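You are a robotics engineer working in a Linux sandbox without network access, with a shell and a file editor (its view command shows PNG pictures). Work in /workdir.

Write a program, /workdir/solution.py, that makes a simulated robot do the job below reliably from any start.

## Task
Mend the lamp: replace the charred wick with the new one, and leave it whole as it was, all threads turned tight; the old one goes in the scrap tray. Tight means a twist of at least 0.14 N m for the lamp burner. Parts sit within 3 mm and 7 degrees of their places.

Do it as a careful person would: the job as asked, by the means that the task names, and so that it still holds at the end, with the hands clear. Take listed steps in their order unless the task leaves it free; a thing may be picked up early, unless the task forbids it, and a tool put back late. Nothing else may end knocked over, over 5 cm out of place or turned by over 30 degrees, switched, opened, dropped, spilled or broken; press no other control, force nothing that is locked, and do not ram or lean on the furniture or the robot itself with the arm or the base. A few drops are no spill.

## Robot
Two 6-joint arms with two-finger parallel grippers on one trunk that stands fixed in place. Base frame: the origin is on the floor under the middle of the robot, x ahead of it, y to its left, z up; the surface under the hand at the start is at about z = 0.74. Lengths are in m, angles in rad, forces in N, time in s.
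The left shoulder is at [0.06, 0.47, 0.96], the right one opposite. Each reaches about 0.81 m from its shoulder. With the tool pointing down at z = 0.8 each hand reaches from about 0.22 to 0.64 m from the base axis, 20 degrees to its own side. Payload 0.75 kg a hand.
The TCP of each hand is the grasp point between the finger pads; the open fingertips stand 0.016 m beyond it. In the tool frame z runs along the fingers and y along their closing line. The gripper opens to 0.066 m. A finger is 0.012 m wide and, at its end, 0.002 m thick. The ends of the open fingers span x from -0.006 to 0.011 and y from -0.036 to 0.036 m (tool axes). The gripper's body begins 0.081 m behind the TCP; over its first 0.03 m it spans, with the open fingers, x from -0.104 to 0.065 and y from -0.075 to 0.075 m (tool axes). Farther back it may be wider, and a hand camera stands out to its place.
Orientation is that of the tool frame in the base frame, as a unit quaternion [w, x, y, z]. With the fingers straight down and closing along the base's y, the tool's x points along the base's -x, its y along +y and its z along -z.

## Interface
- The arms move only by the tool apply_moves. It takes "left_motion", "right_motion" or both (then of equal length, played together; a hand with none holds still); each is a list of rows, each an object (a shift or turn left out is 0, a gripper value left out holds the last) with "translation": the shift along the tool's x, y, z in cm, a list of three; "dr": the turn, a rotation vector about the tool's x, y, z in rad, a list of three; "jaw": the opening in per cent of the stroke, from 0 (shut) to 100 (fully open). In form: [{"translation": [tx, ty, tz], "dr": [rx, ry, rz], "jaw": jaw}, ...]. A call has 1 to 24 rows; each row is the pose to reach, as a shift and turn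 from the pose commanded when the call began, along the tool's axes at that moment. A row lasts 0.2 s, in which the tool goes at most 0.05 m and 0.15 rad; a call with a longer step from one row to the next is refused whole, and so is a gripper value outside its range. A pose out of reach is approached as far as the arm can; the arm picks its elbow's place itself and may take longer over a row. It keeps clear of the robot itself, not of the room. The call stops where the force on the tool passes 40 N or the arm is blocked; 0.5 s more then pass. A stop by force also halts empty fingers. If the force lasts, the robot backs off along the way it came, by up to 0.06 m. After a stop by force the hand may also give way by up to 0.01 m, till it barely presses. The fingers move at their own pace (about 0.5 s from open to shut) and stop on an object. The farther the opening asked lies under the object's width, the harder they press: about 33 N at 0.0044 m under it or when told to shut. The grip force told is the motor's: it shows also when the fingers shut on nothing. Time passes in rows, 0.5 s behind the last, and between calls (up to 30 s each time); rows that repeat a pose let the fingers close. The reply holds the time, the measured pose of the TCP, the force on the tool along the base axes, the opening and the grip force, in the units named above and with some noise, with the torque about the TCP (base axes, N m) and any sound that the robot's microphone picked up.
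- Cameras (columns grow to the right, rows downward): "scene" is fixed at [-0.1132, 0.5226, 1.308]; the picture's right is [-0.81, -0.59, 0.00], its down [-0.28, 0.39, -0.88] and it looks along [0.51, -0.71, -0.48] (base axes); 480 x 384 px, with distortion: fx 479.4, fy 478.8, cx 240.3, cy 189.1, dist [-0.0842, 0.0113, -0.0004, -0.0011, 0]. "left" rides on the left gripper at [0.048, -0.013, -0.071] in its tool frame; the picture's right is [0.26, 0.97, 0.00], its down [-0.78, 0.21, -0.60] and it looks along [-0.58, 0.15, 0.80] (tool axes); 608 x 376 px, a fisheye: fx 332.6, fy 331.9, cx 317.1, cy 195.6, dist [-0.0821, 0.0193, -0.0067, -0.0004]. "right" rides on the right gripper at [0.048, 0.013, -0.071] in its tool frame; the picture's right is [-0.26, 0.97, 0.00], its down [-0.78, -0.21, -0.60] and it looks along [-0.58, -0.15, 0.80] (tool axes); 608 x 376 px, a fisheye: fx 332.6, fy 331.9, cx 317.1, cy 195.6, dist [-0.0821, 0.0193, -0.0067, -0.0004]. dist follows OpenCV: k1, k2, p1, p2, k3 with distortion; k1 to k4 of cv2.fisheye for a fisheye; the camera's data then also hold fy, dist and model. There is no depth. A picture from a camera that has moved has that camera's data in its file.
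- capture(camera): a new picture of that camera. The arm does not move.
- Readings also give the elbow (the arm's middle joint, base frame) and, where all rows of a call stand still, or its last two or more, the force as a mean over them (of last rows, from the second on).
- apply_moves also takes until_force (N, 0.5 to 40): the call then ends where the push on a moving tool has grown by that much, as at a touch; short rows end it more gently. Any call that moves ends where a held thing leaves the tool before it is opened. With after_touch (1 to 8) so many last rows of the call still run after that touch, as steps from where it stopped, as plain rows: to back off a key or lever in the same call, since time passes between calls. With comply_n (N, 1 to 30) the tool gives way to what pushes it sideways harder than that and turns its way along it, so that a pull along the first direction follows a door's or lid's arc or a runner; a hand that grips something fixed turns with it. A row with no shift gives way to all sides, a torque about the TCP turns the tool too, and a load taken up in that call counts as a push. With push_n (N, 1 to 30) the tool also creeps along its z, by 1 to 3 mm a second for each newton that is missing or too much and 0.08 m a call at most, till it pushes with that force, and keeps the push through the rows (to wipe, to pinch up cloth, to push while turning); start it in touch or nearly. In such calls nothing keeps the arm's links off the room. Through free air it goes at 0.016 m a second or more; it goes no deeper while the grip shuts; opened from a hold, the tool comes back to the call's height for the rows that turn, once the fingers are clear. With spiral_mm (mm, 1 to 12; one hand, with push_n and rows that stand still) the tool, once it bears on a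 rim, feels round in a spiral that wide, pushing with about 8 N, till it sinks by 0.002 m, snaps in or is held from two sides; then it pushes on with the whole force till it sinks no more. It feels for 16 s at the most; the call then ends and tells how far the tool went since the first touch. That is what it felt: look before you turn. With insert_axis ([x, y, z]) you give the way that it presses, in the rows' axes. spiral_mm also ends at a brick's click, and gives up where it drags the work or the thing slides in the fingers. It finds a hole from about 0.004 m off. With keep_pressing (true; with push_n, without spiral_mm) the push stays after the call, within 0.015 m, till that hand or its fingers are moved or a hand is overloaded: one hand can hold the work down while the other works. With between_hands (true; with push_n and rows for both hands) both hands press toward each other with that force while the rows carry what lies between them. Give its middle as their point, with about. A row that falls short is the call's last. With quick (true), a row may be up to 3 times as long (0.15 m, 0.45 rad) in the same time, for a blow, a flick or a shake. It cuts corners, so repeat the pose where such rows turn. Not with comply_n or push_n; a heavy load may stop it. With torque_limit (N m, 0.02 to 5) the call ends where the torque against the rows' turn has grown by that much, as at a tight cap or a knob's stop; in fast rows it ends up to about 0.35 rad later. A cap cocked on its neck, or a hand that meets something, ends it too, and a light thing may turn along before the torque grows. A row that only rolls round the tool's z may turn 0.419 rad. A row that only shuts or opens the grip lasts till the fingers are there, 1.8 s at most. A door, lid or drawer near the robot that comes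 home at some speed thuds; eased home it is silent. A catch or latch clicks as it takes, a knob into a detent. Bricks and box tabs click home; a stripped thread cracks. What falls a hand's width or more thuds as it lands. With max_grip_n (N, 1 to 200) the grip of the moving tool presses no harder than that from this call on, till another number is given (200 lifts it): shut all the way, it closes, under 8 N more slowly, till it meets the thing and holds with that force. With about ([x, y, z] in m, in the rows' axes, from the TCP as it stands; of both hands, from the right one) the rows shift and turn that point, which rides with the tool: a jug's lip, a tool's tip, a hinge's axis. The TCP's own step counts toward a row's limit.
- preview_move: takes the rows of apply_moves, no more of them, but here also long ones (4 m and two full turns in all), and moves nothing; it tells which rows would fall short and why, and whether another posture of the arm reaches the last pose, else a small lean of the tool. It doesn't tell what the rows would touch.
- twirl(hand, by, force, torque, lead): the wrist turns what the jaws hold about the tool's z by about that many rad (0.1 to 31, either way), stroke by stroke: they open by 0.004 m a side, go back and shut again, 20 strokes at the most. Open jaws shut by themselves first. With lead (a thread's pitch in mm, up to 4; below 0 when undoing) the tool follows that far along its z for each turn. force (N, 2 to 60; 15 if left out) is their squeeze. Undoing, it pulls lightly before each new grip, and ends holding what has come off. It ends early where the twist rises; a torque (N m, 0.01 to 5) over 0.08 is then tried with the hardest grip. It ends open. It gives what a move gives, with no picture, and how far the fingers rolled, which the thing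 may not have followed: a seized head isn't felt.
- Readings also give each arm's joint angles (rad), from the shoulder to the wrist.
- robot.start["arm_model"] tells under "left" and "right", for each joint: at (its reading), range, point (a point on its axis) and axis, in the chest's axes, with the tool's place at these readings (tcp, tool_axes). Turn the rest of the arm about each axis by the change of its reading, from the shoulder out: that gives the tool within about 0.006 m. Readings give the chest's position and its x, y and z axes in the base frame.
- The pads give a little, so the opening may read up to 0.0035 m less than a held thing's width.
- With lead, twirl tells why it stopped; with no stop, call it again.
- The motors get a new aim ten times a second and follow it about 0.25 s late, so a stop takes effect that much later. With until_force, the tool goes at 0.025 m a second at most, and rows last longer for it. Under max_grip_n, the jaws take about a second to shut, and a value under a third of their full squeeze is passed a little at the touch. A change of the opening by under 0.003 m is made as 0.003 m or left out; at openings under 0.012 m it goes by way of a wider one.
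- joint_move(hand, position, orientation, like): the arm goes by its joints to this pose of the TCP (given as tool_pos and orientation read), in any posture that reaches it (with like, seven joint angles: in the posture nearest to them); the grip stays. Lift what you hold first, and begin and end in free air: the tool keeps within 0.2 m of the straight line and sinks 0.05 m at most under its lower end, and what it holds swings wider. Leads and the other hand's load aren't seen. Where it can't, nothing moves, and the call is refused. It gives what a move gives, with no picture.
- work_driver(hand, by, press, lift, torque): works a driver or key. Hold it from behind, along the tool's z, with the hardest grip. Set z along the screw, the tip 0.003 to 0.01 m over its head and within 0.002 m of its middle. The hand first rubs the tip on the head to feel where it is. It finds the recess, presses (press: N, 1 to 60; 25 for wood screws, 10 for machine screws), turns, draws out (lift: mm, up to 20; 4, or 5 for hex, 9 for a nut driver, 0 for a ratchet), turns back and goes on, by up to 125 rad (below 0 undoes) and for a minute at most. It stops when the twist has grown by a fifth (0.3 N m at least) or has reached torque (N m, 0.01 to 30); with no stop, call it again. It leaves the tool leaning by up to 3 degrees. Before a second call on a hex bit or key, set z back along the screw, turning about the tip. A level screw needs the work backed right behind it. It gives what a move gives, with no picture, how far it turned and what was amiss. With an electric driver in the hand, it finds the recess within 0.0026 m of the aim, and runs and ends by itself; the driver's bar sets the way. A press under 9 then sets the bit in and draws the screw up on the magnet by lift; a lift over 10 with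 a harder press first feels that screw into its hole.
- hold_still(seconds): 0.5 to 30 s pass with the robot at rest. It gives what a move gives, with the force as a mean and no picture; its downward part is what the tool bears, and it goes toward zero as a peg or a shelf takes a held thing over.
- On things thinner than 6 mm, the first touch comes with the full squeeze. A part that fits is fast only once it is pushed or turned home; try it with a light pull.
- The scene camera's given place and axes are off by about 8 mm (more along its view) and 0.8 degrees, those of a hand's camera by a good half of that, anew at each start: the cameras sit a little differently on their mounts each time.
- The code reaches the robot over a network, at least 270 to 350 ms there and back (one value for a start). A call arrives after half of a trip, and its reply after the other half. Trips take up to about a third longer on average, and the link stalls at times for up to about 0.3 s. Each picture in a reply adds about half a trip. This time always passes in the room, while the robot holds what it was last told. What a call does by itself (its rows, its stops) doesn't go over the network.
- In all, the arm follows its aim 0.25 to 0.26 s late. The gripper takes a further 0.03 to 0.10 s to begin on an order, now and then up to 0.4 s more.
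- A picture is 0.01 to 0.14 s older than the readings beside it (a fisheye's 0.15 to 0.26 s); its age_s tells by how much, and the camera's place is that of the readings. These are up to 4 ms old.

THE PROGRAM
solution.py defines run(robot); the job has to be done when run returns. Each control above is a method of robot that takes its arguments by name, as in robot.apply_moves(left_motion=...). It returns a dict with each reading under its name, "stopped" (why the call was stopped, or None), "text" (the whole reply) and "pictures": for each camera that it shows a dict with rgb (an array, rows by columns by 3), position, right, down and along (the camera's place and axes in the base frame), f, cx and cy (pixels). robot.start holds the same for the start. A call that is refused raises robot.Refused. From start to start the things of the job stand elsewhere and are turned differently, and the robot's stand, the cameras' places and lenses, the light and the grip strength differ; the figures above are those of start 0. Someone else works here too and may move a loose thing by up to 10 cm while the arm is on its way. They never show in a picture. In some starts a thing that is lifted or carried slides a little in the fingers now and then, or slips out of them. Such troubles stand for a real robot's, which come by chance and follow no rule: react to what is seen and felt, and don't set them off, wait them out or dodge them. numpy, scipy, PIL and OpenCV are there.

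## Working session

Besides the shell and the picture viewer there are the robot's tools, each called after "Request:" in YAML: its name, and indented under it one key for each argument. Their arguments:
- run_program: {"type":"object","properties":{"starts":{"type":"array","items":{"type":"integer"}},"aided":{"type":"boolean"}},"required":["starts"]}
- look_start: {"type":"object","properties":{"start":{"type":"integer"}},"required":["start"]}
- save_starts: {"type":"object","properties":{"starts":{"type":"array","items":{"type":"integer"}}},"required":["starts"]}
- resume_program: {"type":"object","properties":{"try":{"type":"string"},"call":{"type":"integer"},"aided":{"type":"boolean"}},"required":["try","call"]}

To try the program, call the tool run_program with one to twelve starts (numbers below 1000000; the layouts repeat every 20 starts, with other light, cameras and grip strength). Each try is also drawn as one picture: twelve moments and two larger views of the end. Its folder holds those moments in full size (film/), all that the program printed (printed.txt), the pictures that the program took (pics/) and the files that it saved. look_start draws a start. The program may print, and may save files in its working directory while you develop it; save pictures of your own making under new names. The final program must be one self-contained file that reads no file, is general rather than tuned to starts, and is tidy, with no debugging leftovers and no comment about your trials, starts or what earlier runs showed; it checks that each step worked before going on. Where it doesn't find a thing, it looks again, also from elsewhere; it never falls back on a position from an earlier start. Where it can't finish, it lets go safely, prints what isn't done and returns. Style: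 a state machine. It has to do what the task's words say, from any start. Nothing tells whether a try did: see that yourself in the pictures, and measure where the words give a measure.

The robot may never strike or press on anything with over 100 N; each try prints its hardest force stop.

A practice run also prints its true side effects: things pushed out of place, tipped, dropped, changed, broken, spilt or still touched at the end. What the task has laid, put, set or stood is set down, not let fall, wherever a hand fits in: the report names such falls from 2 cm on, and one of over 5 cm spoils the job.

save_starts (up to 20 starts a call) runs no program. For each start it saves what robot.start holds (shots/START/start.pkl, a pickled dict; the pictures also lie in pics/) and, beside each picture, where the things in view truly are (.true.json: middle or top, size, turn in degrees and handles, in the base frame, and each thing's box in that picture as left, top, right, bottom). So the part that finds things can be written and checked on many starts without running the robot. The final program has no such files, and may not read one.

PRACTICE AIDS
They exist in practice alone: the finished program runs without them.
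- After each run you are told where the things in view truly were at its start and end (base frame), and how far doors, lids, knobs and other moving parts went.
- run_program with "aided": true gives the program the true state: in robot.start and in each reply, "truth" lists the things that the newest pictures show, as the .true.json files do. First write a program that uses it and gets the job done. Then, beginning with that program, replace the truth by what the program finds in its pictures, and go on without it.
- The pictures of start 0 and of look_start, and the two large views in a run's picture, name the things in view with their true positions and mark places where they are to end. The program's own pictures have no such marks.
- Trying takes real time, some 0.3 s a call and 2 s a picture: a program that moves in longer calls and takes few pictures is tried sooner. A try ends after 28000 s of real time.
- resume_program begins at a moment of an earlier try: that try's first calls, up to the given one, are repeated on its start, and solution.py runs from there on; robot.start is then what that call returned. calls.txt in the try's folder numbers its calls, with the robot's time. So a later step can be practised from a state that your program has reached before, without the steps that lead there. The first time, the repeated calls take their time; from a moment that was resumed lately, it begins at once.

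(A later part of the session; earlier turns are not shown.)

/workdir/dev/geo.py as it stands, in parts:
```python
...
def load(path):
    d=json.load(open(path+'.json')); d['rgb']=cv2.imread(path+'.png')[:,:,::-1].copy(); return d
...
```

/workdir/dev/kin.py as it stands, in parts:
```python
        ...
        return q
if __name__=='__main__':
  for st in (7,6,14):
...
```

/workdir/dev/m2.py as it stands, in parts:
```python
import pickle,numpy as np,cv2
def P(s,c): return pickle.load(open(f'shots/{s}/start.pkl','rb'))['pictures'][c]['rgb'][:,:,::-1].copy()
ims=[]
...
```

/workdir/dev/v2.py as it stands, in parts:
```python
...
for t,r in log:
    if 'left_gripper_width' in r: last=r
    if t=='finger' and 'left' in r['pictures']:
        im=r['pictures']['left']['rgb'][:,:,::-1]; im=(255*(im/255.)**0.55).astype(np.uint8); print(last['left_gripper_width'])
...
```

View /workdir/view/a.png

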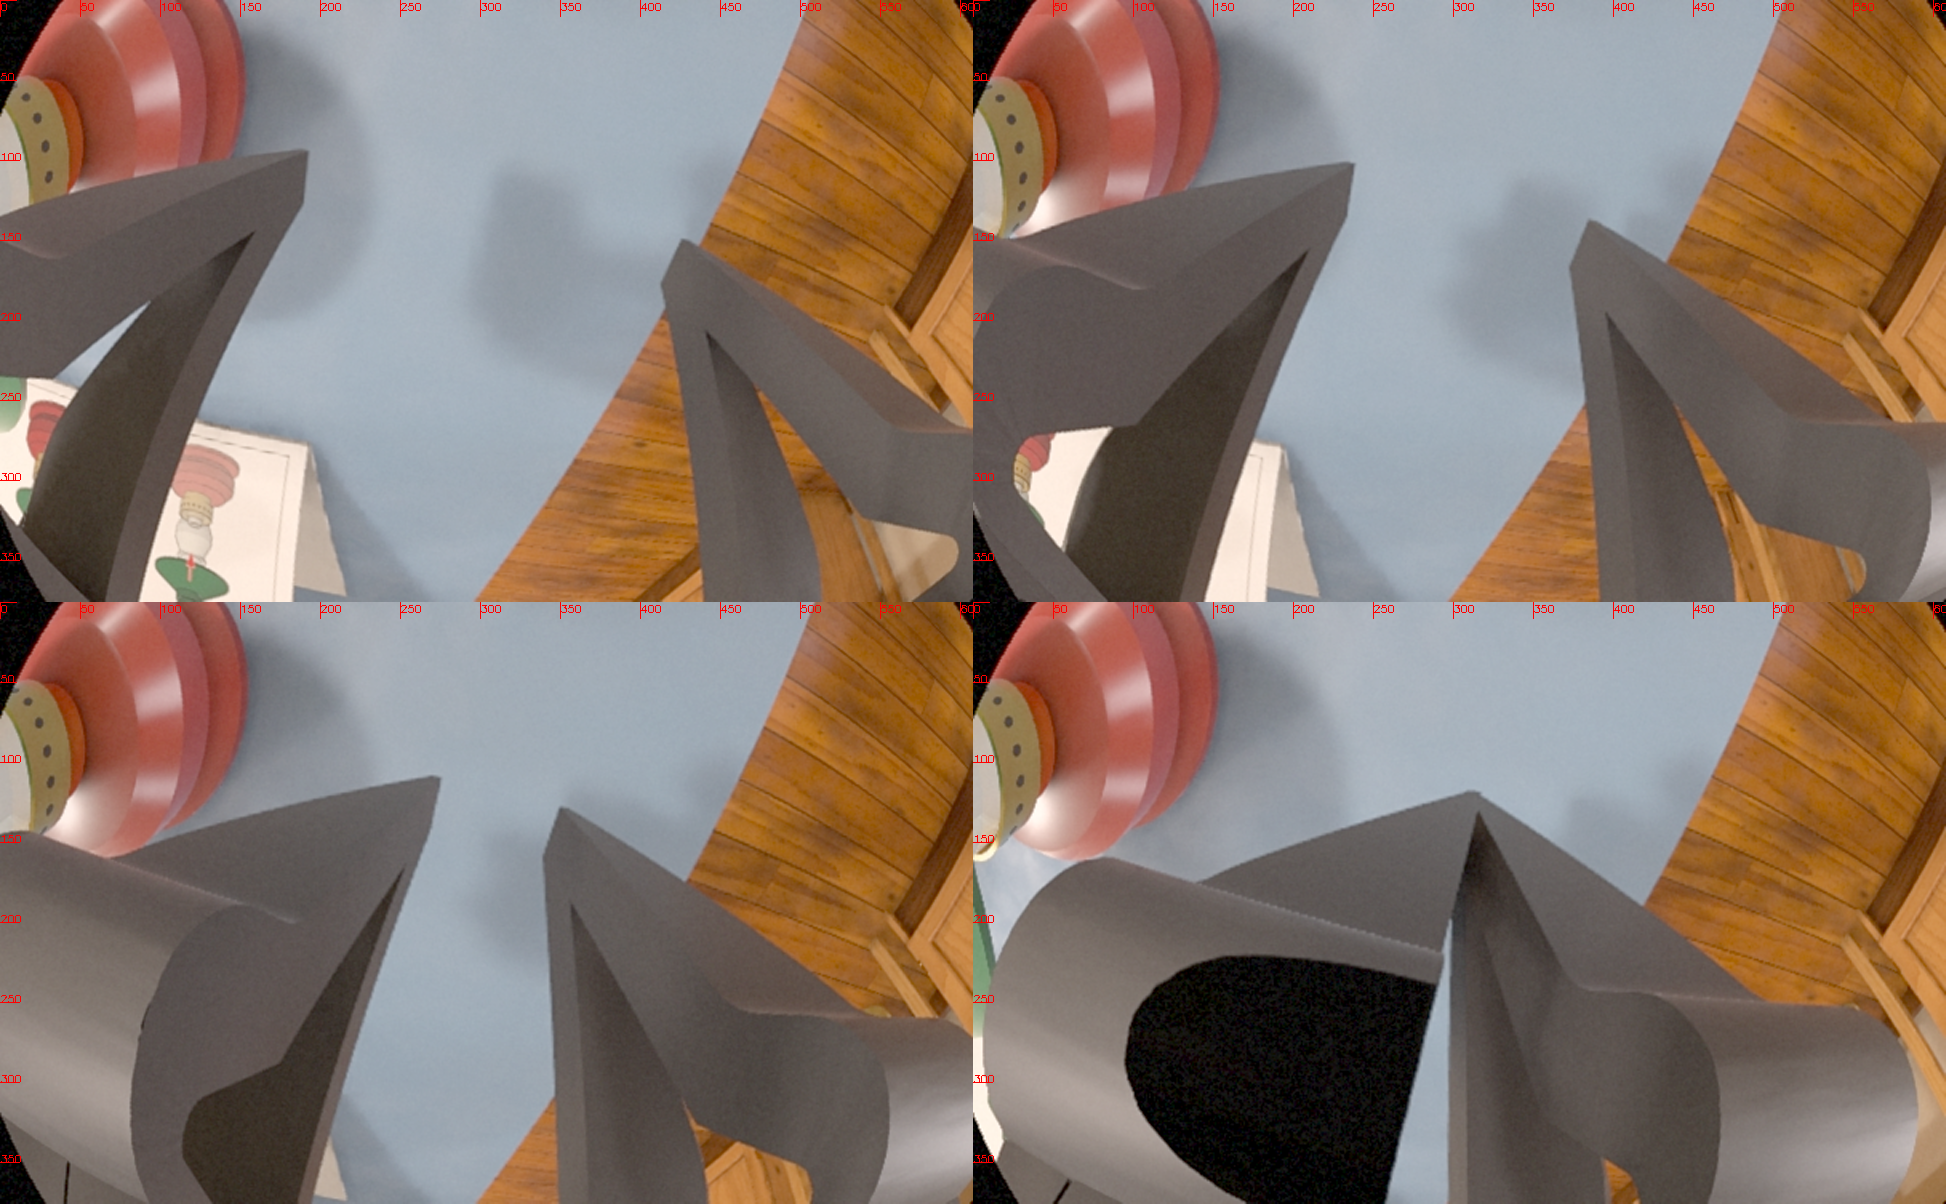

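```bash
cd /workdir; cat > dev/vis.py <<'E'
import numpy as np, cv2, json, pickle
from scipy.spatial.transform import Rotation as Rot
from scipy.ndimage import gaussian_filter1d
np.set_printoptions(precision=4, suppress=True, linewidth=170)
def rot(v): return Rot.from_rotvec(v).as_matrix()
def rotvec(R): return Rot.from_matrix(R).as_rotvec()
def q2R(q): return Rot.from_quat([q[1],q[2],q[3],q[0]]).as_matrix()
def unit(v): v=np.asarray(v,float); return v/np.linalg.norm(v,axis=-1,keepdims=True)
def ortho(M): u,_,v=np.linalg.svd(np.asarray(M,float)); return u@v
def frame(a):
    u=unit(np.cross(a,[1.,0,0] if abs(a[0])<0.8 else [0,1.,0])); return np.array([u,np.cross(a,u),a]).T
def mount0(h):
    s=1 if h=='left' else -1
    r=np.array([s*0.2564,0.9666,0.]); a=np.array([-0.577,s*0.153,0.8023])
    return ortho(np.array([r,np.cross(a,r),a]).T), np.array([0.048,-s*0.0129,-0.0706])
class View:
    def __init__(s,pic,R,t):
        s.pic=pic; s.R=R; s.t=t; s.img=np.asarray(pic['rgb'],np.float32); s.k=np.array(pic['dist'],float)
        s.f=np.array([pic['f'],pic['fy']]); s.c=np.array([pic['cx'],pic['cy']])
        th=np.linspace(0,1.3,300); s.table=(th*s.bend(th),th)
    def bend(s,th):
        t=th*th; k=s.k; return 1+t*(k[0]+t*(k[1]+t*(k[2]+t*k[3])))
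    def project(s,X):
        X=(X-s.t)@s.R; r=np.hypot(X[...,0],X[...,1])+1e-12; th=np.minimum(np.arctan2(r,X[...,2]),1.4)
        return X[...,:2]*(th*s.bend(th)/r)[...,None]*s.f+s.c
    def rays(s,px):
        m=(px-s.c)/s.f; r=np.hypot(m[...,0],m[...,1])+1e-12; th=np.interp(r,*s.table)
        return np.concatenate([m*(np.sin(th)/r)[...,None],np.cos(th)[...,None]],-1)@s.R.T
    def sample(s,px):
        px=px.astype(np.float32); sh=px.shape[:-1]; px=px.reshape(sh[0],-1,2)
        return cv2.remap(s.img,px[...,0],px[...,1],cv2.INTER_LINEAR,borderMode=cv2.BORDER_REPLICATE).reshape(*sh,3)
    def inside(s,px,m=3):
        h,w=s.img.shape[:2]
        return (px[...,0]>m)&(px[...,0]<w-1-m)&(px[...,1]>m)&(px[...,1]<h-1-m)&(np.linalg.norm(px-s.c,axis=-1)<315)
    def profiles(s,px,n,reach):
        d=np.arange(-reach-1,reach+1.01,0.5); t=np.stack([-n[:,1],n[:,0]],1)
        P=px[:,None]+d[None,:,None]*n[:,None]
        c=(s.sample(P)+s.sample(P+1.2*t[:,None])+s.sample(P-1.2*t[:,None]))/3
        return d[2:-2],c[:,:-4],c[:,4:]
def peak(d,S,W):
    """best local maximum of S under weights W -> offset, strength"""
    loc=np.zeros(S.shape,bool); loc[:,1:-1]=(S[:,1:-1]>=S[:,:-2])&(S[:,1:-1]>S[:,2:])
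    i=np.argmax(np.where(loc,W,-1),1); k=np.arange(len(S)); ok=loc[k,i]; i=np.clip(i,1,len(d)-2)
    a,b,c=S[k,i-1],S[k,i],S[k,i+1]
    return d[i]+0.5*np.clip(0.5*(a-c)/np.minimum(a-2*b+c,-1e-6),-1,1),np.where(ok,b,0)
def pairs(path):
    log=pickle.load(open(path,'rb')); last={}
    for t,r in log:
        last.update({k:v for k,v in r.items() if k!='pictures'})
        for c,p in r.get('pictures',{}).items():
            yield t,c,p,dict(last)
E
cat > dev/fing.py <<'E'
import sys; sys.path.insert(0,'dev')
from vis import *
from scipy.optimize import least_squares
# finger geometry (mm): tip near x, tip far x, thickness, far edge x,y at z=-25, outer edge x,y at z=-10
def edges(g,w):
    out=[]
    for i,s in enumerate((-1,1)):
        xa,xb,th,xc,yc,xd,yd=g[7*i:7*i+7]
        P=lambda x,y,z: np.array([x,s*(y+w*500),z])/1000
        for A,B,n in ((P(xa,0,16),P(xb,0,16),8),(P(xb,0,16),P(xc,yc,-25),30),(P(xa,th,16),P(xd,yd,-10),30)):
            u=np.linspace(0.2 if n==8 else 0.04,0.8 if n==8 else 1,n)[:,None]; out.append((A+u*(B-A),np.tile(unit(B-A),(n,1))))
    return np.vstack([o[0] for o in out]),np.vstack([o[1] for o in out])
def view(h,pic,m):
    R,t=mount0(h); return View(pic,rot(m[3:])@R,t+m[:3])
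def match(v,g,w,reach,sig):
    X,T=edges(g,w); px=v.project(X); t=unit(v.project(X+1e-4*T)-px); n=np.stack([t[:,1],-t[:,0]],1)
    n*=np.repeat([1,1,-1,-1,-1,1],[8,30,30,8,30,30])[:,None]
    d,a,b=v.profiles(px,n,reach); S=np.linalg.norm(b-a,axis=-1)*(b.sum(-1)>a.sum(-1)-10)*(a.max(-1)<130)
    o,st=peak(d,S,np.minimum(S,60)*np.exp(-0.5*(d/sig)**2))
    return px+o[:,None]*n,n,(st>20)&v.inside(px)
if __name__=='__main__':
    items=[];keys={}
    for s in range(20):
        st=pickle.load(open(f'shots/{s}/start.pkl','rb'))
        for h in ('left','right'): keys[s,h]=len(keys); items.append((keys[s,h],h,st['pictures'][h],0.066))
    for s in (7,6,14):
        for t,c,p,l in pairs(f'runs/007_start{s}/log.pkl'):
            if t=='finger' and l[c+'_gripper_width']>0.01: items.append((keys[s,c],c,p,l[c+'_gripper_width']))
    g=np.array([5,-5,2,-17,0,16,10]*2,float); M=np.zeros((40,6))
    # coarse
    rng=np.random.default_rng(0)
    for k,h,p,w in items[:40]:
        v=view(h,p,M[k]); X,_=edges(g,w); dark=cv2.GaussianBlur((v.img.max(-1)<100).astype(np.float32),(0,0),2); 
        X,T=edges(g,w); px=v.project(X); t=unit(v.project(X+1e-4*T)-px); n=np.stack([t[:,1],-t[:,0]],1)*np.repeat([1,1,-1,-1,-1,1],[8,30,30,8,30,30])[:,None]
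        C=rng.normal(size=(6000,3))*0.0035; P=v.project(X[None]-C[:,None])
        f=lambda P: cv2.remap(dark,P[...,0].astype(np.float32),P[...,1].astype(np.float32),1,borderMode=1)
        M[k,:3]=C[np.argmax((f(P-4*n)-f(P+4*n)).sum(1))]
    for it,(reach,sig) in enumerate([(12,8),(8,4),(5,3),(4,2),(3,2)]):
        obs=[match(view(h,p,M[k]),g,w,reach,sig) for k,h,p,w in items]
        V=[view(h,p,M[k]) for k,h,p,w in items]
        def res(x):
            gg=x[:14]; MM=x[14:].reshape(-1,6); r=[]
            for (k,h,p,w),(q,n,ok),v in zip(items,obs,V):
                R,t=mount0(h); v.R=rot(MM[k,3:])@R; v.t=t+MM[k,:3]
                r.append((((v.project(edges(gg,w)[0])-q)*n).sum(1))[ok]/0.5)
            r.append((MM/np.array([.0025]*3+[.005]*3)).ravel())
            return np.concatenate(r)
        x=np.r_[g,M.ravel()]; sol=least_squares(res,x,loss='soft_l1',x_scale=np.r_[np.ones(14),np.full(240,1e-3)],max_nfev=6); x=sol.x; g=x[:14]; M=x[14:].reshape(-1,6)
        r=res(x)[:-240]*0.5; print(it,g.round(2),np.median(abs(r)).round(3),r.std().round(3),len(r))
    print('mean',M[::2].mean(0)*1e3,M[1::2].mean(0)*1e3,'sd',M.std(0)*1e3)
    pickle.dump((g,M),open('dev/fing.pkl','wb'))
    ims=[]
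    for k,h,p,w in [items[i] for i in (0,3,42,44)]:
        im=cv2.resize((255*(p['rgb'][:,:,::-1]/255.)**0.6).astype(np.uint8),None,fx=1.3,fy=1.3)
        for q in view(h,p,M[k]).project(edges(g,w)[0]): cv2.circle(im,tuple(int(c) for c in (q+.5)*1.3),1,(0,0,255),-1)
        ims.append(im)
    cv2.imwrite('view/a.png',np.vstack([np.hstack(ims[:2]),np.hstack(ims[2:])]))
E
time python3 dev/fing.py
```

```text
0 [  4.69  -5.57   2.91 -18.59   2.87  14.3   11.     5.61  -6.42   4.53 -19.01   3.18  13.81  10.91] 1.589 3.34 7011
1 [  5.95  -5.96   4.05 -20.43   4.02  12.25  12.82   5.62  -6.13   4.7  -20.67   4.09  12.36  12.36] 0.579 2.029 7003
2 [  5.87  -5.93   4.12 -21.1    4.37  11.46  14.61   5.78  -5.91   4.44 -21.07   4.38  11.87  13.66] 0.317 1.113 6706
3 [  5.67  -5.42   3.55 -20.92   4.47  10.77  15.31   5.69  -5.75   3.49 -20.98   4.42  11.02  14.61] 0.225 0.772 6538
4 [  5.39  -5.21   2.8  -20.32   4.28  10.52  14.45   5.41  -5.29   2.9  -20.22   4.29  10.76  13.98] 0.173 0.449 6467
mean [-3.4138  0.6076  0.6969 -0.1074 -0.1181 -0.3051] [-1.6215  0.5251  0.8332  0.1741 -0.177   0.2002] sd [3.9292 2.5307 3.7075 1.2844 0.6436 2.6789]
real	1m16.175s
user	1m17.406s
sys	0m0.818s
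```

View /workdir/view/a.png

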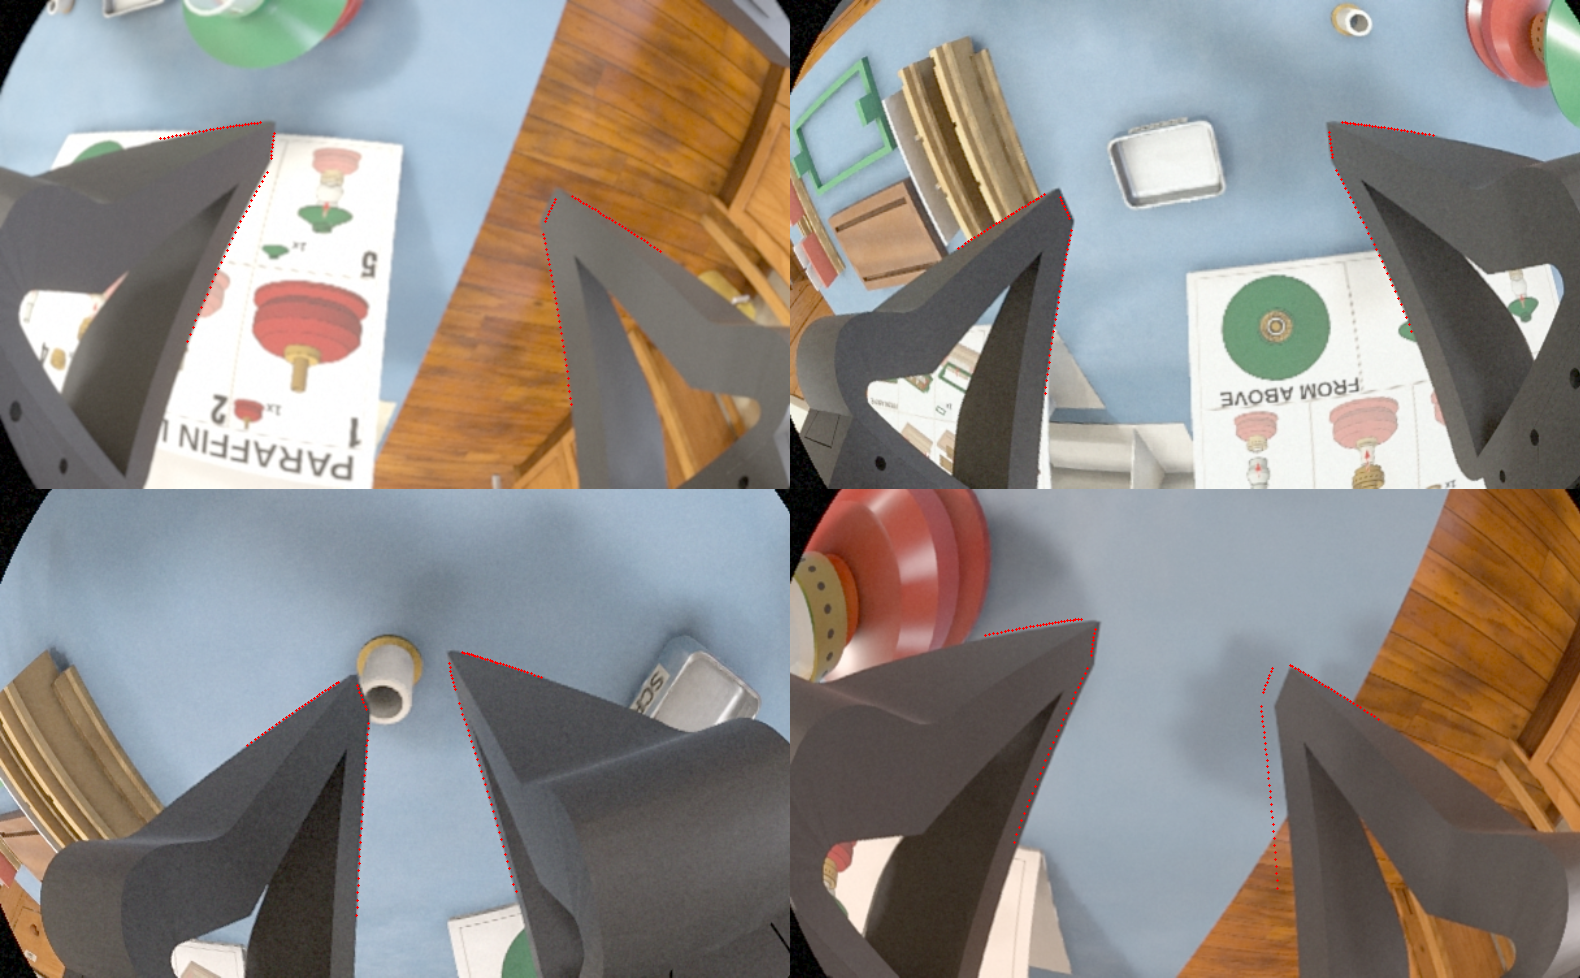

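```bash
cd /workdir; cat > dev/fing.py <<'E'
import sys; sys.path.insert(0,'dev')
from vis import *
CNT=[8,36,30]
def edges(g,w):
    out=[]
    for i,s in enumerate((-1,1)):
        xa,xb,th,xc,yc,xd,yd,y0=g
        P=lambda x,y,z: np.array([x,s*(y+y0+w*500),z])/1000
        for (A,B),n in zip(((P(xa,0,16),P(xb,0,16)),(P(xb,0,16),P(xc,yc,-40)),(P(xa,th,16),P(xd,yd,-20))),CNT):
            u=np.linspace(0.2 if n==8 else 0.04,0.8 if n==8 else 1,n)[:,None]; out.append((A+u*(B-A),np.tile(unit(B-A),(n,1))))
    return np.vstack([o[0] for o in out]),np.vstack([o[1] for o in out])
def view(h,pic,m):
    R,t=mount0(h); return View(pic,rot(m[3:])@R,t+m[:3])
def pn(v,g,w):
    X,T=edges(g,w); px=v.project(X); t=unit(v.project(X+1e-4*T)-px)
    return X,px,np.stack([t[:,1],-t[:,0]],1)*np.repeat([1,1,-1,-1,-1,1],CNT*2)[:,None]
def match(v,g,w,reach,sig):
    X,px,n=pn(v,g,w)
    d,a,b=v.profiles(px,n,reach); S=np.linalg.norm(b-a,axis=-1)*(b.sum(-1)>a.sum(-1)-10)*(a.max(-1)<130)
    o,st=peak(d,S,np.minimum(S,60)*np.exp(-0.5*(d/sig)**2))
    return px+o[:,None]*n,n,(st>20)&v.inside(px)
def coarse(h,p,g,w):
    rng=np.random.default_rng(0)
    v=view(h,p,np.zeros(6)); dark=((v.img.max(-1)<110)&(np.ptp(v.img,axis=-1)<25)).astype(np.float32)
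    X,px,n=pn(v,g,w); c=np.zeros(3)
    for sp,bl in ((0.005,3),(0.0015,1.5),(0.0005,1)):
        D=cv2.GaussianBlur(dark,(0,0),bl)
        C=c+rng.normal(size=(3000,3))*sp; P=v.project(X[None]-C[:,None])
        f=lambda P: cv2.remap(D,P[...,0].astype(np.float32),P[...,1].astype(np.float32),1,borderMode=1)
        c=C[np.argmax((f(P-1.5*bl*n)-f(P+1.5*bl*n)).sum(1))]
    return np.r_[c,0,0,0]
if __name__=='__main__':
    items=[];keys={}
    for s in range(20):
        st=pickle.load(open(f'shots/{s}/start.pkl','rb'))
        for h in ('left','right'): keys[s,h]=len(keys); items.append((keys[s,h],h,st['pictures'][h],0.066))
    for s in (7,6,14):
        for t,c,p,l in pairs(f'runs/007_start{s}/log.pkl'):
            if t=='finger' and l[c+'_gripper_width']>0.01: items.append((keys[s,c],c,p,l[c+'_gripper_width']))
    g=np.array([5.4,-5.2,2.8,-25.7,5.8,12.6,18.5,0]); M=np.zeros((40,6)); SP=np.array([.003]*3+[.005]*3)
    for rnd in range(2):
      for k,h,p,w in items[:40]: M[k]=coarse(h,p,g,w)
      for it,(reach,sig) in enumerate([(10,5),(8,4),(5,3),(5,3),(4,2),(4,2),(3,2),(3,2)]):
        H=np.zeros((248,248)); B=np.zeros(248); rr=[]
        for k,h,p,w in items:
            v=view(h,p,M[k]); q,n,ok=match(v,g,w,reach,sig); R,t=mount0(h)
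            def res(x):
                v.R=rot(x[11:])@R; v.t=t+x[8:11]; return (((v.project(edges(x[:8],w)[0])-q)*n).sum(1))[ok]
            x=np.r_[g,M[k]]; r=res(x); Jm=np.array([(res(x+e*1e-5)-r)/1e-5 for e in np.eye(14)]).T
            W=1/(1+(r/(sig/4))**2)/0.5**2; idx=np.r_[:8,8+6*k:14+6*k]
            H[np.ix_(idx,idx)]+=Jm.T@(W[:,None]*Jm); B[idx]-=Jm.T@(W*r); rr.append(r)
        pr=np.r_[np.full(8,1e-3),np.tile(1/SP**2,40)]; H+=np.diag(pr); B[8:]-=pr[8:]*M.ravel()
        d=np.linalg.solve(H,B); g=g+d[:8]; M+=d[8:].reshape(-1,6); r=np.concatenate(rr)
      print(g.round(2),np.median(abs(r)).round(3),r.std().round(3),len(r))
    print('mean',M[::2].mean(0)*1e3,M[1::2].mean(0)*1e3,'sd',M.std(0)*1e3)
    print([ (len(r),round(float(np.median(abs(r))),2)) for r in rr])
    print((M[[14,15,12,13,28,29]]*1e3).round(2))
    pickle.dump((g,M),open('dev/fing.pkl','wb'))
E
time python3 dev/fing.py
```

```text
[  7.72  -2.08   2.17 -22.27   5.63  14.99  17.74  -0.07] 0.103 0.248 8350
[  7.77  -2.02   2.18 -22.2    5.63  15.04  17.74  -0.07] 0.103 0.246 8387
mean [-0.8822  0.4084  0.6741 -4.7074  0.0749 -1.6111] [ 0.8807  0.4039 -0.2912  0.9796 -0.031   1.4875] sd [4.1587 2.2771 4.42   5.9128 4.2907 3.9512]
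[(142, 0.17), (146, 0.07), (147, 0.1), (140, 0.08), (142, 0.09), (145, 0.09), (147, 0.11), (146, 0.08), (145, 0.1), (148, 0.08), (146, 0.09), (146, 0.07), (146, 0.12), (146, 0.09), (145, 0.1), (144, 0.11), (143, 0.08), (144, 0.07), (142, 0.08), (147, 0.08), (147, 0.08), (143, 0.06), (143, 0.12), (143, 0.09), (143, 0.12), (141, 0.1), (146, 0.09), (146, 0.08), (144, 0.09), (148, 0.07), (143, 0.08), (146, 0.08), (138, 0.11), (146, 0.08), (147, 0.08), (145, 0.07), (146, 0.1), (144, 0.07), (146, 0.07), (144, 0.08), (146, 0.09), (143, 0.11), (141, 0.22), (142, 0.11), (144, 0.15), (144, 0.21), (146, 0.09), (135, 0.18), (139, 0.23), (144, 0.11), (147, 0.09), (147, 0.12), (148, 0.11), (148, 0.24), (148, 0.2), (146, 0.13), (146, 0.29), (147, 0.17)]
[[-7.33  4.76  6.72 -4.28  6.05 -1.61]
 [-2.51  0.33  3.99  4.84  4.92  0.58]
 [-1.77  1.72  1.27 -0.19  3.55 -4.25]
 [ 9.36 -2.62 -1.08  6.72 -2.54 -0.33]
 [ 3.86  0.17 -0.42 -4.01  7.97 -3.86]
 [ 3.98  2.77 -4.84  2.7   3.85 -0.41]]
real	0m15.790s
user	0m14.538s
sys	0m0.999s
```

```bash
cd /workdir; cat > dev/sor.py <<'E'
import sys; sys.path.insert(0,'dev')
from vis import *
import fing
COL=dict(table=(115,135,165),red=(170,50,45),green=(60,130,70),brass=(150,105,30),white=(220,215,205),char=(45,40,40),glass=(180,180,175))
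MAT=list(COL)
def logc(c):
    l=np.log(np.asarray(c,np.float32)+15); m=l.mean(-1,keepdims=True); return l-0.75*m
LOGC=logc(np.array(list(COL.values())))
# r, z, material of the segment that starts here, 1 if the corner is a visible edge
PROF=dict(
 foot=[(0,0,'red',0),(56,0,'red',1),(56,6,'red',1),(42,13,'red',0),(52,21,'red',1),(52,37,'red',1),(43,48,'red',1),(17,54,'brass',1),(17,62,'brass',1),(7,62,'brass',0),(7,92,'brass',1),(5.5,92,'brass',1),(5.5,62,'brass',0),(0,62,'brass',0)],
 wick=[(7.6,0,'brass',0),(14,0,'brass',1),(14,2,'brass',1),(10.5,2,'white',1),(10.5,32,'white',1),(7.6,32,'white',1),(7.6,0,'white',0)],
 burner=[(17.5,0,'brass',0),(21.5,0,'brass',1),(21.5,12,'brass',0),(26,12,'brass',1),(26,33,'brass',1),(23.2,31,'brass',1),(23.2,15,'brass',0),(14,15,'brass',0),(14,33,'brass',1),(12.2,33,'brass',1),(12.2,11,'brass',1),(17.5,11,'brass',0),(17.5,0,'brass',0)],
 chimney=[(19,0,'glass',0),(21.5,0,'glass',1),(21.5,20,'glass',0),(28.5,42,'glass',0),(28.5,50,'glass',1),(17,76,'glass',0),(22,76,'glass',1),(22,79,'glass',1),(17,79,'glass',1),(17,126,'glass',1),(14.7,126,'glass',1),(14.7,0,'glass',0)],
 shade=[(57,0,'green',0),(59,0,'green',1),(59,2,'green',1),(21,30,'green',1),(21,42,'green',1),(18.5,42,'green',1),(18.5,29,'green',1),(57,0,'green',0)])
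SEAT=dict(foot=0,wick=62,old=62,burner=54,chimney=69,shade=119)
class Shape:
    def __init__(s,names,prof=None):
        prof=prof or PROF; A=[];B=[];M=[];E=[];s.iA=[];s.iB=[];s.iE=[]
        for n in names:
            key='wick' if n=='old' else n; P=prof[key]; z0=SEAT[n] if len(names)>1 else 0
            for i,(a,b) in enumerate(zip(P,P[1:])):
                A.append((a[0],a[1]+z0));B.append((b[0],b[1]+z0));M.append(MAT.index('char' if n=='old' and a[2]=='white' else a[2]))
                if a[3]: E.append(len(A)-1)
                s.iA.append((key,i)); s.iB.append((key,i+1))
        s.A=np.array(A)/1000; s.B=np.array(B)/1000; s.mat=np.array(M); s.edge=np.array(E)
        d=unit(s.B-s.A); s.n=np.stack([d[:,1],-d[:,0]],1); s.c=(s.n*s.A).sum(1)
        s.lo=np.minimum(s.A,s.B)-1e-6; s.hi=np.maximum(s.A,s.B)+1e-6
    def cast(s,o,D):
        nr,nz=s.n.T; k=s.c-nz*o[2]; dz=D[:,2:3]*nz
        a=nr**2*(D[:,:2]**2).sum(1)[:,None]-dz**2; b=nr**2*(D[:,:2]@o[:2])[:,None]+k*dz; c=nr**2*(o[:2]@o[:2])-k**2
        disc=np.where(np.abs(nr)<1e-6,0,b*b-a*c); root=np.sqrt(np.maximum(disc,0)); a=np.where(np.abs(a)<1e-12,1e-12,a)
        best=np.full(a.shape,np.inf)
        for t in ((-b-root)/a,(-b+root)/a):
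            z=o[2]+t*D[:,2:3]; r=np.hypot(o[0]+t*D[:,:1],o[1]+t*D[:,1:2])
            ok=(disc>=0)&(t>0)&(z>=s.lo[:,1])&(z<=s.hi[:,1])&(r>=s.lo[:,0])&(r<=s.hi[:,0])
            best=np.minimum(best,np.where(ok,t,np.inf))
        i=best.argmin(1); t=best[np.arange(len(D)),i]
        return t,np.where(np.isfinite(t),s.mat[i],0)
    def outline(s,o,step):
        """points (segment, fraction, angle), tangents"""
        I=[];U=[];PH=[];C=[]
        for i in s.edge:
            n=max(16,int(2*np.pi*s.A[i,0]/step)); I+=[i]*n;U+=[0]*n;PH+=list(np.arange(n)*2*np.pi/n);C+=[1]*n
        rho,psi=np.hypot(o[0],o[1]),np.arctan2(o[1],o[0])
        for i,(nr,nz) in enumerate(s.n):
            if nr>0.05 and abs(s.c[i]-nz*o[2])<nr*rho:
                w=np.arccos((s.c[i]-nz*o[2])/(nr*rho)); n=int(np.linalg.norm(s.B[i]-s.A[i])*rho/np.linalg.norm(o)/step)
                for sg in (-1,1): I+=[i]*n;U+=list((np.arange(n)+.5)/max(n,1));PH+=[psi+sg*w]*n;C+=[0]*n
        I=np.array(I);U=np.array(U);PH=np.array(PH);C=np.array(C,bool)
        rz=s.A[I]+U[:,None]*(s.B-s.A)[I]; e=np.stack([np.cos(PH),np.sin(PH),0*PH],1); Z=np.array([0,0,1.])
        X=rz[:,:1]*e+rz[:,1:]*Z; d=unit(s.B-s.A)[I]
        T=np.where(C[:,None],np.cross(Z,e),d[:,:1]*e+d[:,1:]*Z)
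        D=X+np.where(C,0,1e-4)[:,None]*e-o; dist=np.linalg.norm(D,axis=1)
        ok=s.cast(o,D/dist[:,None])[0]>dist-4e-4
        return X[ok],T[ok],(I[ok],U[ok],e[ok])
def finger_mask(v,w):
    m=np.zeros(v.img.shape[:2],np.uint8)
    base=np.array([(7.8,0,16),(-2,0,16),(7.8,2.2,16),(-2,2.2,16),(-22.2,5.6,-40),(15,17.7,-20),(19,26,-40),(19,3,-40),(-22,26,-40)])
    back=np.array([(x,y,z) for x,z in ((14,-25),(26,-38),(30,-50),(-28,-55),(-22,-40)) for y in (3,30)])
    for s in (-1,1):
        for P in (base,back):
            P=(P+[0,w*500,0])*[1,s,1]/1000; u=np.linspace(0,1,12)[:,None]
            for i in range(len(P)):
                for j in range(i):
                    for k in range(j):
                        tri=np.vstack([P[a]+u*(P[b]-P[a]) for a,b in ((i,j),(j,k),(k,i))])
                        cv2.fillPoly(m,[np.round(v.project(tri)).astype(np.int32)],1)
    return cv2.dilate(m,np.ones((7,7),np.uint8))
def calib(h,pic,w=0.066):
    g=pickle.load(open('dev/fing.pkl','rb'))[0]; m=fing.coarse(h,pic,g,w); SP=np.array([.004]*3+[.005]*3); R,t=mount0(h)
    for reach,sig in [(8,4),(5,3),(4,2),(3,2),(3,2)]:
        v=fing.view(h,pic,m); q,n,ok=fing.match(v,g,w,reach,sig); X=fing.edges(g,w)[0]
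        def res(x): v.R=rot(x[3:])@R; v.t=t+x[:3]; return (((v.project(X)-q)*n).sum(1))[ok]
        r=res(m); Jm=np.array([(res(m+e*1e-6)-r)/1e-6 for e in np.eye(6)]).T; W=1/(1+(r/(sig/4))**2)/0.5**2
        m=m-np.linalg.solve(Jm.T@(W[:,None]*Jm)+np.diag(SP**-2),Jm.T@(W*r)+m/SP**2)
    return rot(m[3:])@R,t+m[:3]
def contour(v,shape,p,F,blockers=(),spacing=3.0):
    o=F.T@(v.t-p); X,T,info=shape.outline(o,spacing*np.linalg.norm(o-[0,0,shape.hi[:,1].max()/2])/v.f[0])
    W=X@F.T+p; px=v.project(W); t=v.project(W+1e-4*T@F.T)-px; t=t/(np.linalg.norm(t,axis=1,keepdims=True)+1e-12); n=np.stack([t[:,1],-t[:,0]],1)
    ok=v.inside(px); ij=np.round(px[ok]).astype(int); ok[ok]=v.mask[ij[:,1],ij[:,0]]==0
    for sh,bp,bF in blockers:
        for s in (-3,3): ok&=~np.isfinite(sh.cast(bF.T@(v.t-bp),v.rays(px+s*n)@bF)[0])
    X,px,n=X[ok],px[ok],n[ok]
    if not len(X): return X,px,n,np.zeros((0,3)),info
    m=[shape.cast(o,v.rays(px+s*n)@F)[1] for s in (-1.2,1.2)]
    return X,px,n,LOGC[m[1]]-LOGC[m[0]],tuple(i[ok] for i in info)
def response(v,px,n,want,reach):
    d,a,b=v.profiles(px,n,reach); G=np.linalg.norm(b-a,axis=-1)
    S=G/((a+b).mean(-1)/2+40); dl=logc(b)-logc(a); k=np.linalg.norm(want,axis=1)
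    cos=(dl*want[:,None]).sum(-1)/(np.linalg.norm(dl,axis=-1)*k[:,None]+1e-9)
    S=S**2/(S**2+0.2**2)*np.where(k[:,None]>0,np.clip(2*cos,0,1),0.6)
    return d,G,S
def locate(v,shape,p0,a0,sig,pivot=np.zeros(3),blockers=(),seed=0):
    """sig: spreads of x,y,z shift and of the two tilts about the pivot"""
    rng=np.random.default_rng(seed); F0=frame(a0); sig=np.array(sig,float)
    def pose(x):
        Q=rot(F0[:,:2]@x[3:]); return pivot+Q@(p0-pivot)+x[:3],Q@F0
    def lin(x):
        p,F=pose(x); X,px,n,want,info=contour(v,shape,p,F,blockers)
        Jm=[]
        for e in np.eye(5):
            p1,F1=pose(x+1e-5*e); Jm.append(((v.project(X@F1.T+p1)-px)*n).sum(1)/1e-5)
        return px,n,want,np.array(Jm).T
    x=np.zeros(5); C=np.diag(sig**2)
    for rnd in range(2):
        px,n,want,Jm=lin(x)
        if len(px)<30: return None
        k=rng.permutation(len(px))[:400]; px,n,want,Jm=px[k],n[k],want[k],Jm[k]
        spread=lambda C: np.sqrt(np.mean(((Jm@C)*Jm).sum(1)))
        d,G,S=response(v,px,n,want,int(np.clip(3.5*spread(C),6,50))); y=np.zeros(5); rows=np.arange(len(px))
        for it in range(7):
            Sb=gaussian_filter1d(S,max(1.0,0.5*spread(C)),axis=1); Sb[:,[0,-1]]=0
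            Y=rng.multivariate_normal(y,C,1500 if it==0 else 600); Y[0]=y
            i=np.clip(np.round((Y@Jm.T-d[0])*2).astype(int),0,len(d)-1)
            sc=Sb[rows,i].mean(1)-0.002*(((x+Y)/sig)**2).sum(1); el=Y[np.argsort(-sc)[:25]]
            y=el[:8].mean(0); C=1.5*np.cov(el.T)+0.1*C
        x=x+y; C=np.diag((0.3*sig)**2)
    for s in (2.0,1.5,1.0,1.0):
        px,n,want,Jm=lin(x)
        if len(px)<30: return None
        d,G,S=response(v,px,n,want,4); r,st=peak(d,G,S*np.exp(-0.5*(d/s)**2))
        w=S[np.arange(len(r)),np.clip(np.round((r-d[0])*2).astype(int),0,len(d)-1)]*(st>0)/(1+(r/(0.5*s))**2)
        H=Jm.T@(w[:,None]*Jm)/2.0**2+np.diag(sig**-2); x=x+np.linalg.solve(H,Jm.T@(w*r)/2.0**2-x/sig**2)
    p,F=pose(x)
    return dict(p=p,a=F[:,2],F=F,x=x,sd=np.sqrt(np.diag(np.linalg.inv(H))),q=w.mean(),n=len(w))
def draw(v,items,sc=2):
    im=cv2.resize((255*(v.img[:,:,::-1]/255.)**0.8).astype(np.uint8),None,fx=sc,fy=sc,interpolation=cv2.INTER_CUBIC)
    for sh,p,F,bl in items:
        for q in contour(v,sh,p,F,bl,4)[1]: cv2.circle(im,tuple(int(c*8) for c in (q+.5)*sc-.5),6,(255,255,0),-1,cv2.LINE_AA,3)
    return im
E
cat > dev/set1.py <<'E'
from sor import *
def dataset():
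    """pictures with known contents: (view, names, p0, a0, true world pos, reading)"""
    out=[]
    for run,st in (('002_start7',7),('003_start7',7),('005_start7',7),('006_start7',7),('007_start7',7),('007_start6',6),('007_start14',14)):
        s0=pickle.load(open(f'shots/{st}/start.pkl','rb')); cal={h:calib(h,s0['pictures'][h]) for h in ('left','right')}; truth={}
        for k,(t,c,pic,l) in enumerate(pairs(f'runs/{run}/log.pkl')):
            for x in l.get('truth',[]): truth[x['name']]=x
            if c=='scene' or t=='start' or 'lamp shade' not in truth: continue
            w=l[c+'_gripper_width']; P=np.array(l[c+'_tool_pos']); R=q2R(l[c+'_orientation'])
            v=View(pic,*cal[c]); v.w=w
            pos={k2:np.array(truth[n]['centre'][:2]+[truth[n]['foot_top_z'][0]]) for k2,n in dict(foot='paraffin lamp foot',old='charred wick',burner='lamp burner',chimney='lamp chimney',shade='lamp shade',wick='new wick').items() if n in truth}
            on=['foot']+[n for n in ('old','burner','chimney','shade') if n not in pos or np.linalg.norm(pos[n]-pos['foot']-[0,0,SEAT[n]/1000])<0.0016]
            groups=[on]+[[n] for n in pos if n not in on and pos[n][2]<0.7415]
            held=[n for n in pos if n not in on and pos[n][2]>=0.7415]
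            for g in groups:
                W=pos[g[0]]; p0=R.T@(W-P); px=v.project(p0+R.T@[0,0,0.03])
                if v.inside(px[None],10)[0] and np.linalg.norm(p0)<0.3 and not (held and c=='left'):
                    out.append(dict(v=v,names=g,p0=p0,a0=R[2].copy(),W=W,P=P,R=R,run=run,k=k,tag=t,h=c,l=l,held=held))
    return out
if __name__=='__main__':
    import time
    D=dataset(); print(len(D)); t0=time.time()
    for d in D:
        v=d['v']
        if not hasattr(v,'mask'): v.mask=finger_mask(v,v.w)
        d['fit']=f=locate(v,Shape(d['names']),d['p0'],d['a0'],[.005,.005,.005,.04,.04])
    print(time.time()-t0); pickle.dump(D,open('dev/set1.pkl','wb'))
    for i,d in enumerate(D):
        f=d['fit']
        if f and (d['tag']!='rnd'or i%4==0): print(i,d['run'][:3],d['k'],d['h'][0],'+'.join(n[:2] for n in d['names']),'q %.2f n %d'%(f['q'],f['n']),'dp',(d['R']@f['x'][:3]*1e3).round(1),'tilt',np.degrees(d['R']@f['a'])[:2].round(1))
E
cd /workdir; PYTHONPATH=dev python3 dev/set1.py
```

```text
Traceback (most recent call last):
  File "/workdir/dev/set1.py", line 1, in <module>
    from sor import *
  File "/workdir/dev/sor.py", line 2, in <module>
    from vis import *
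  File "/workdir/dev/vis.py", line 1, in <module>
    import numpy as np, cv2, json, pickle
ModuleNotFoundError: No module named 'cv2'
```

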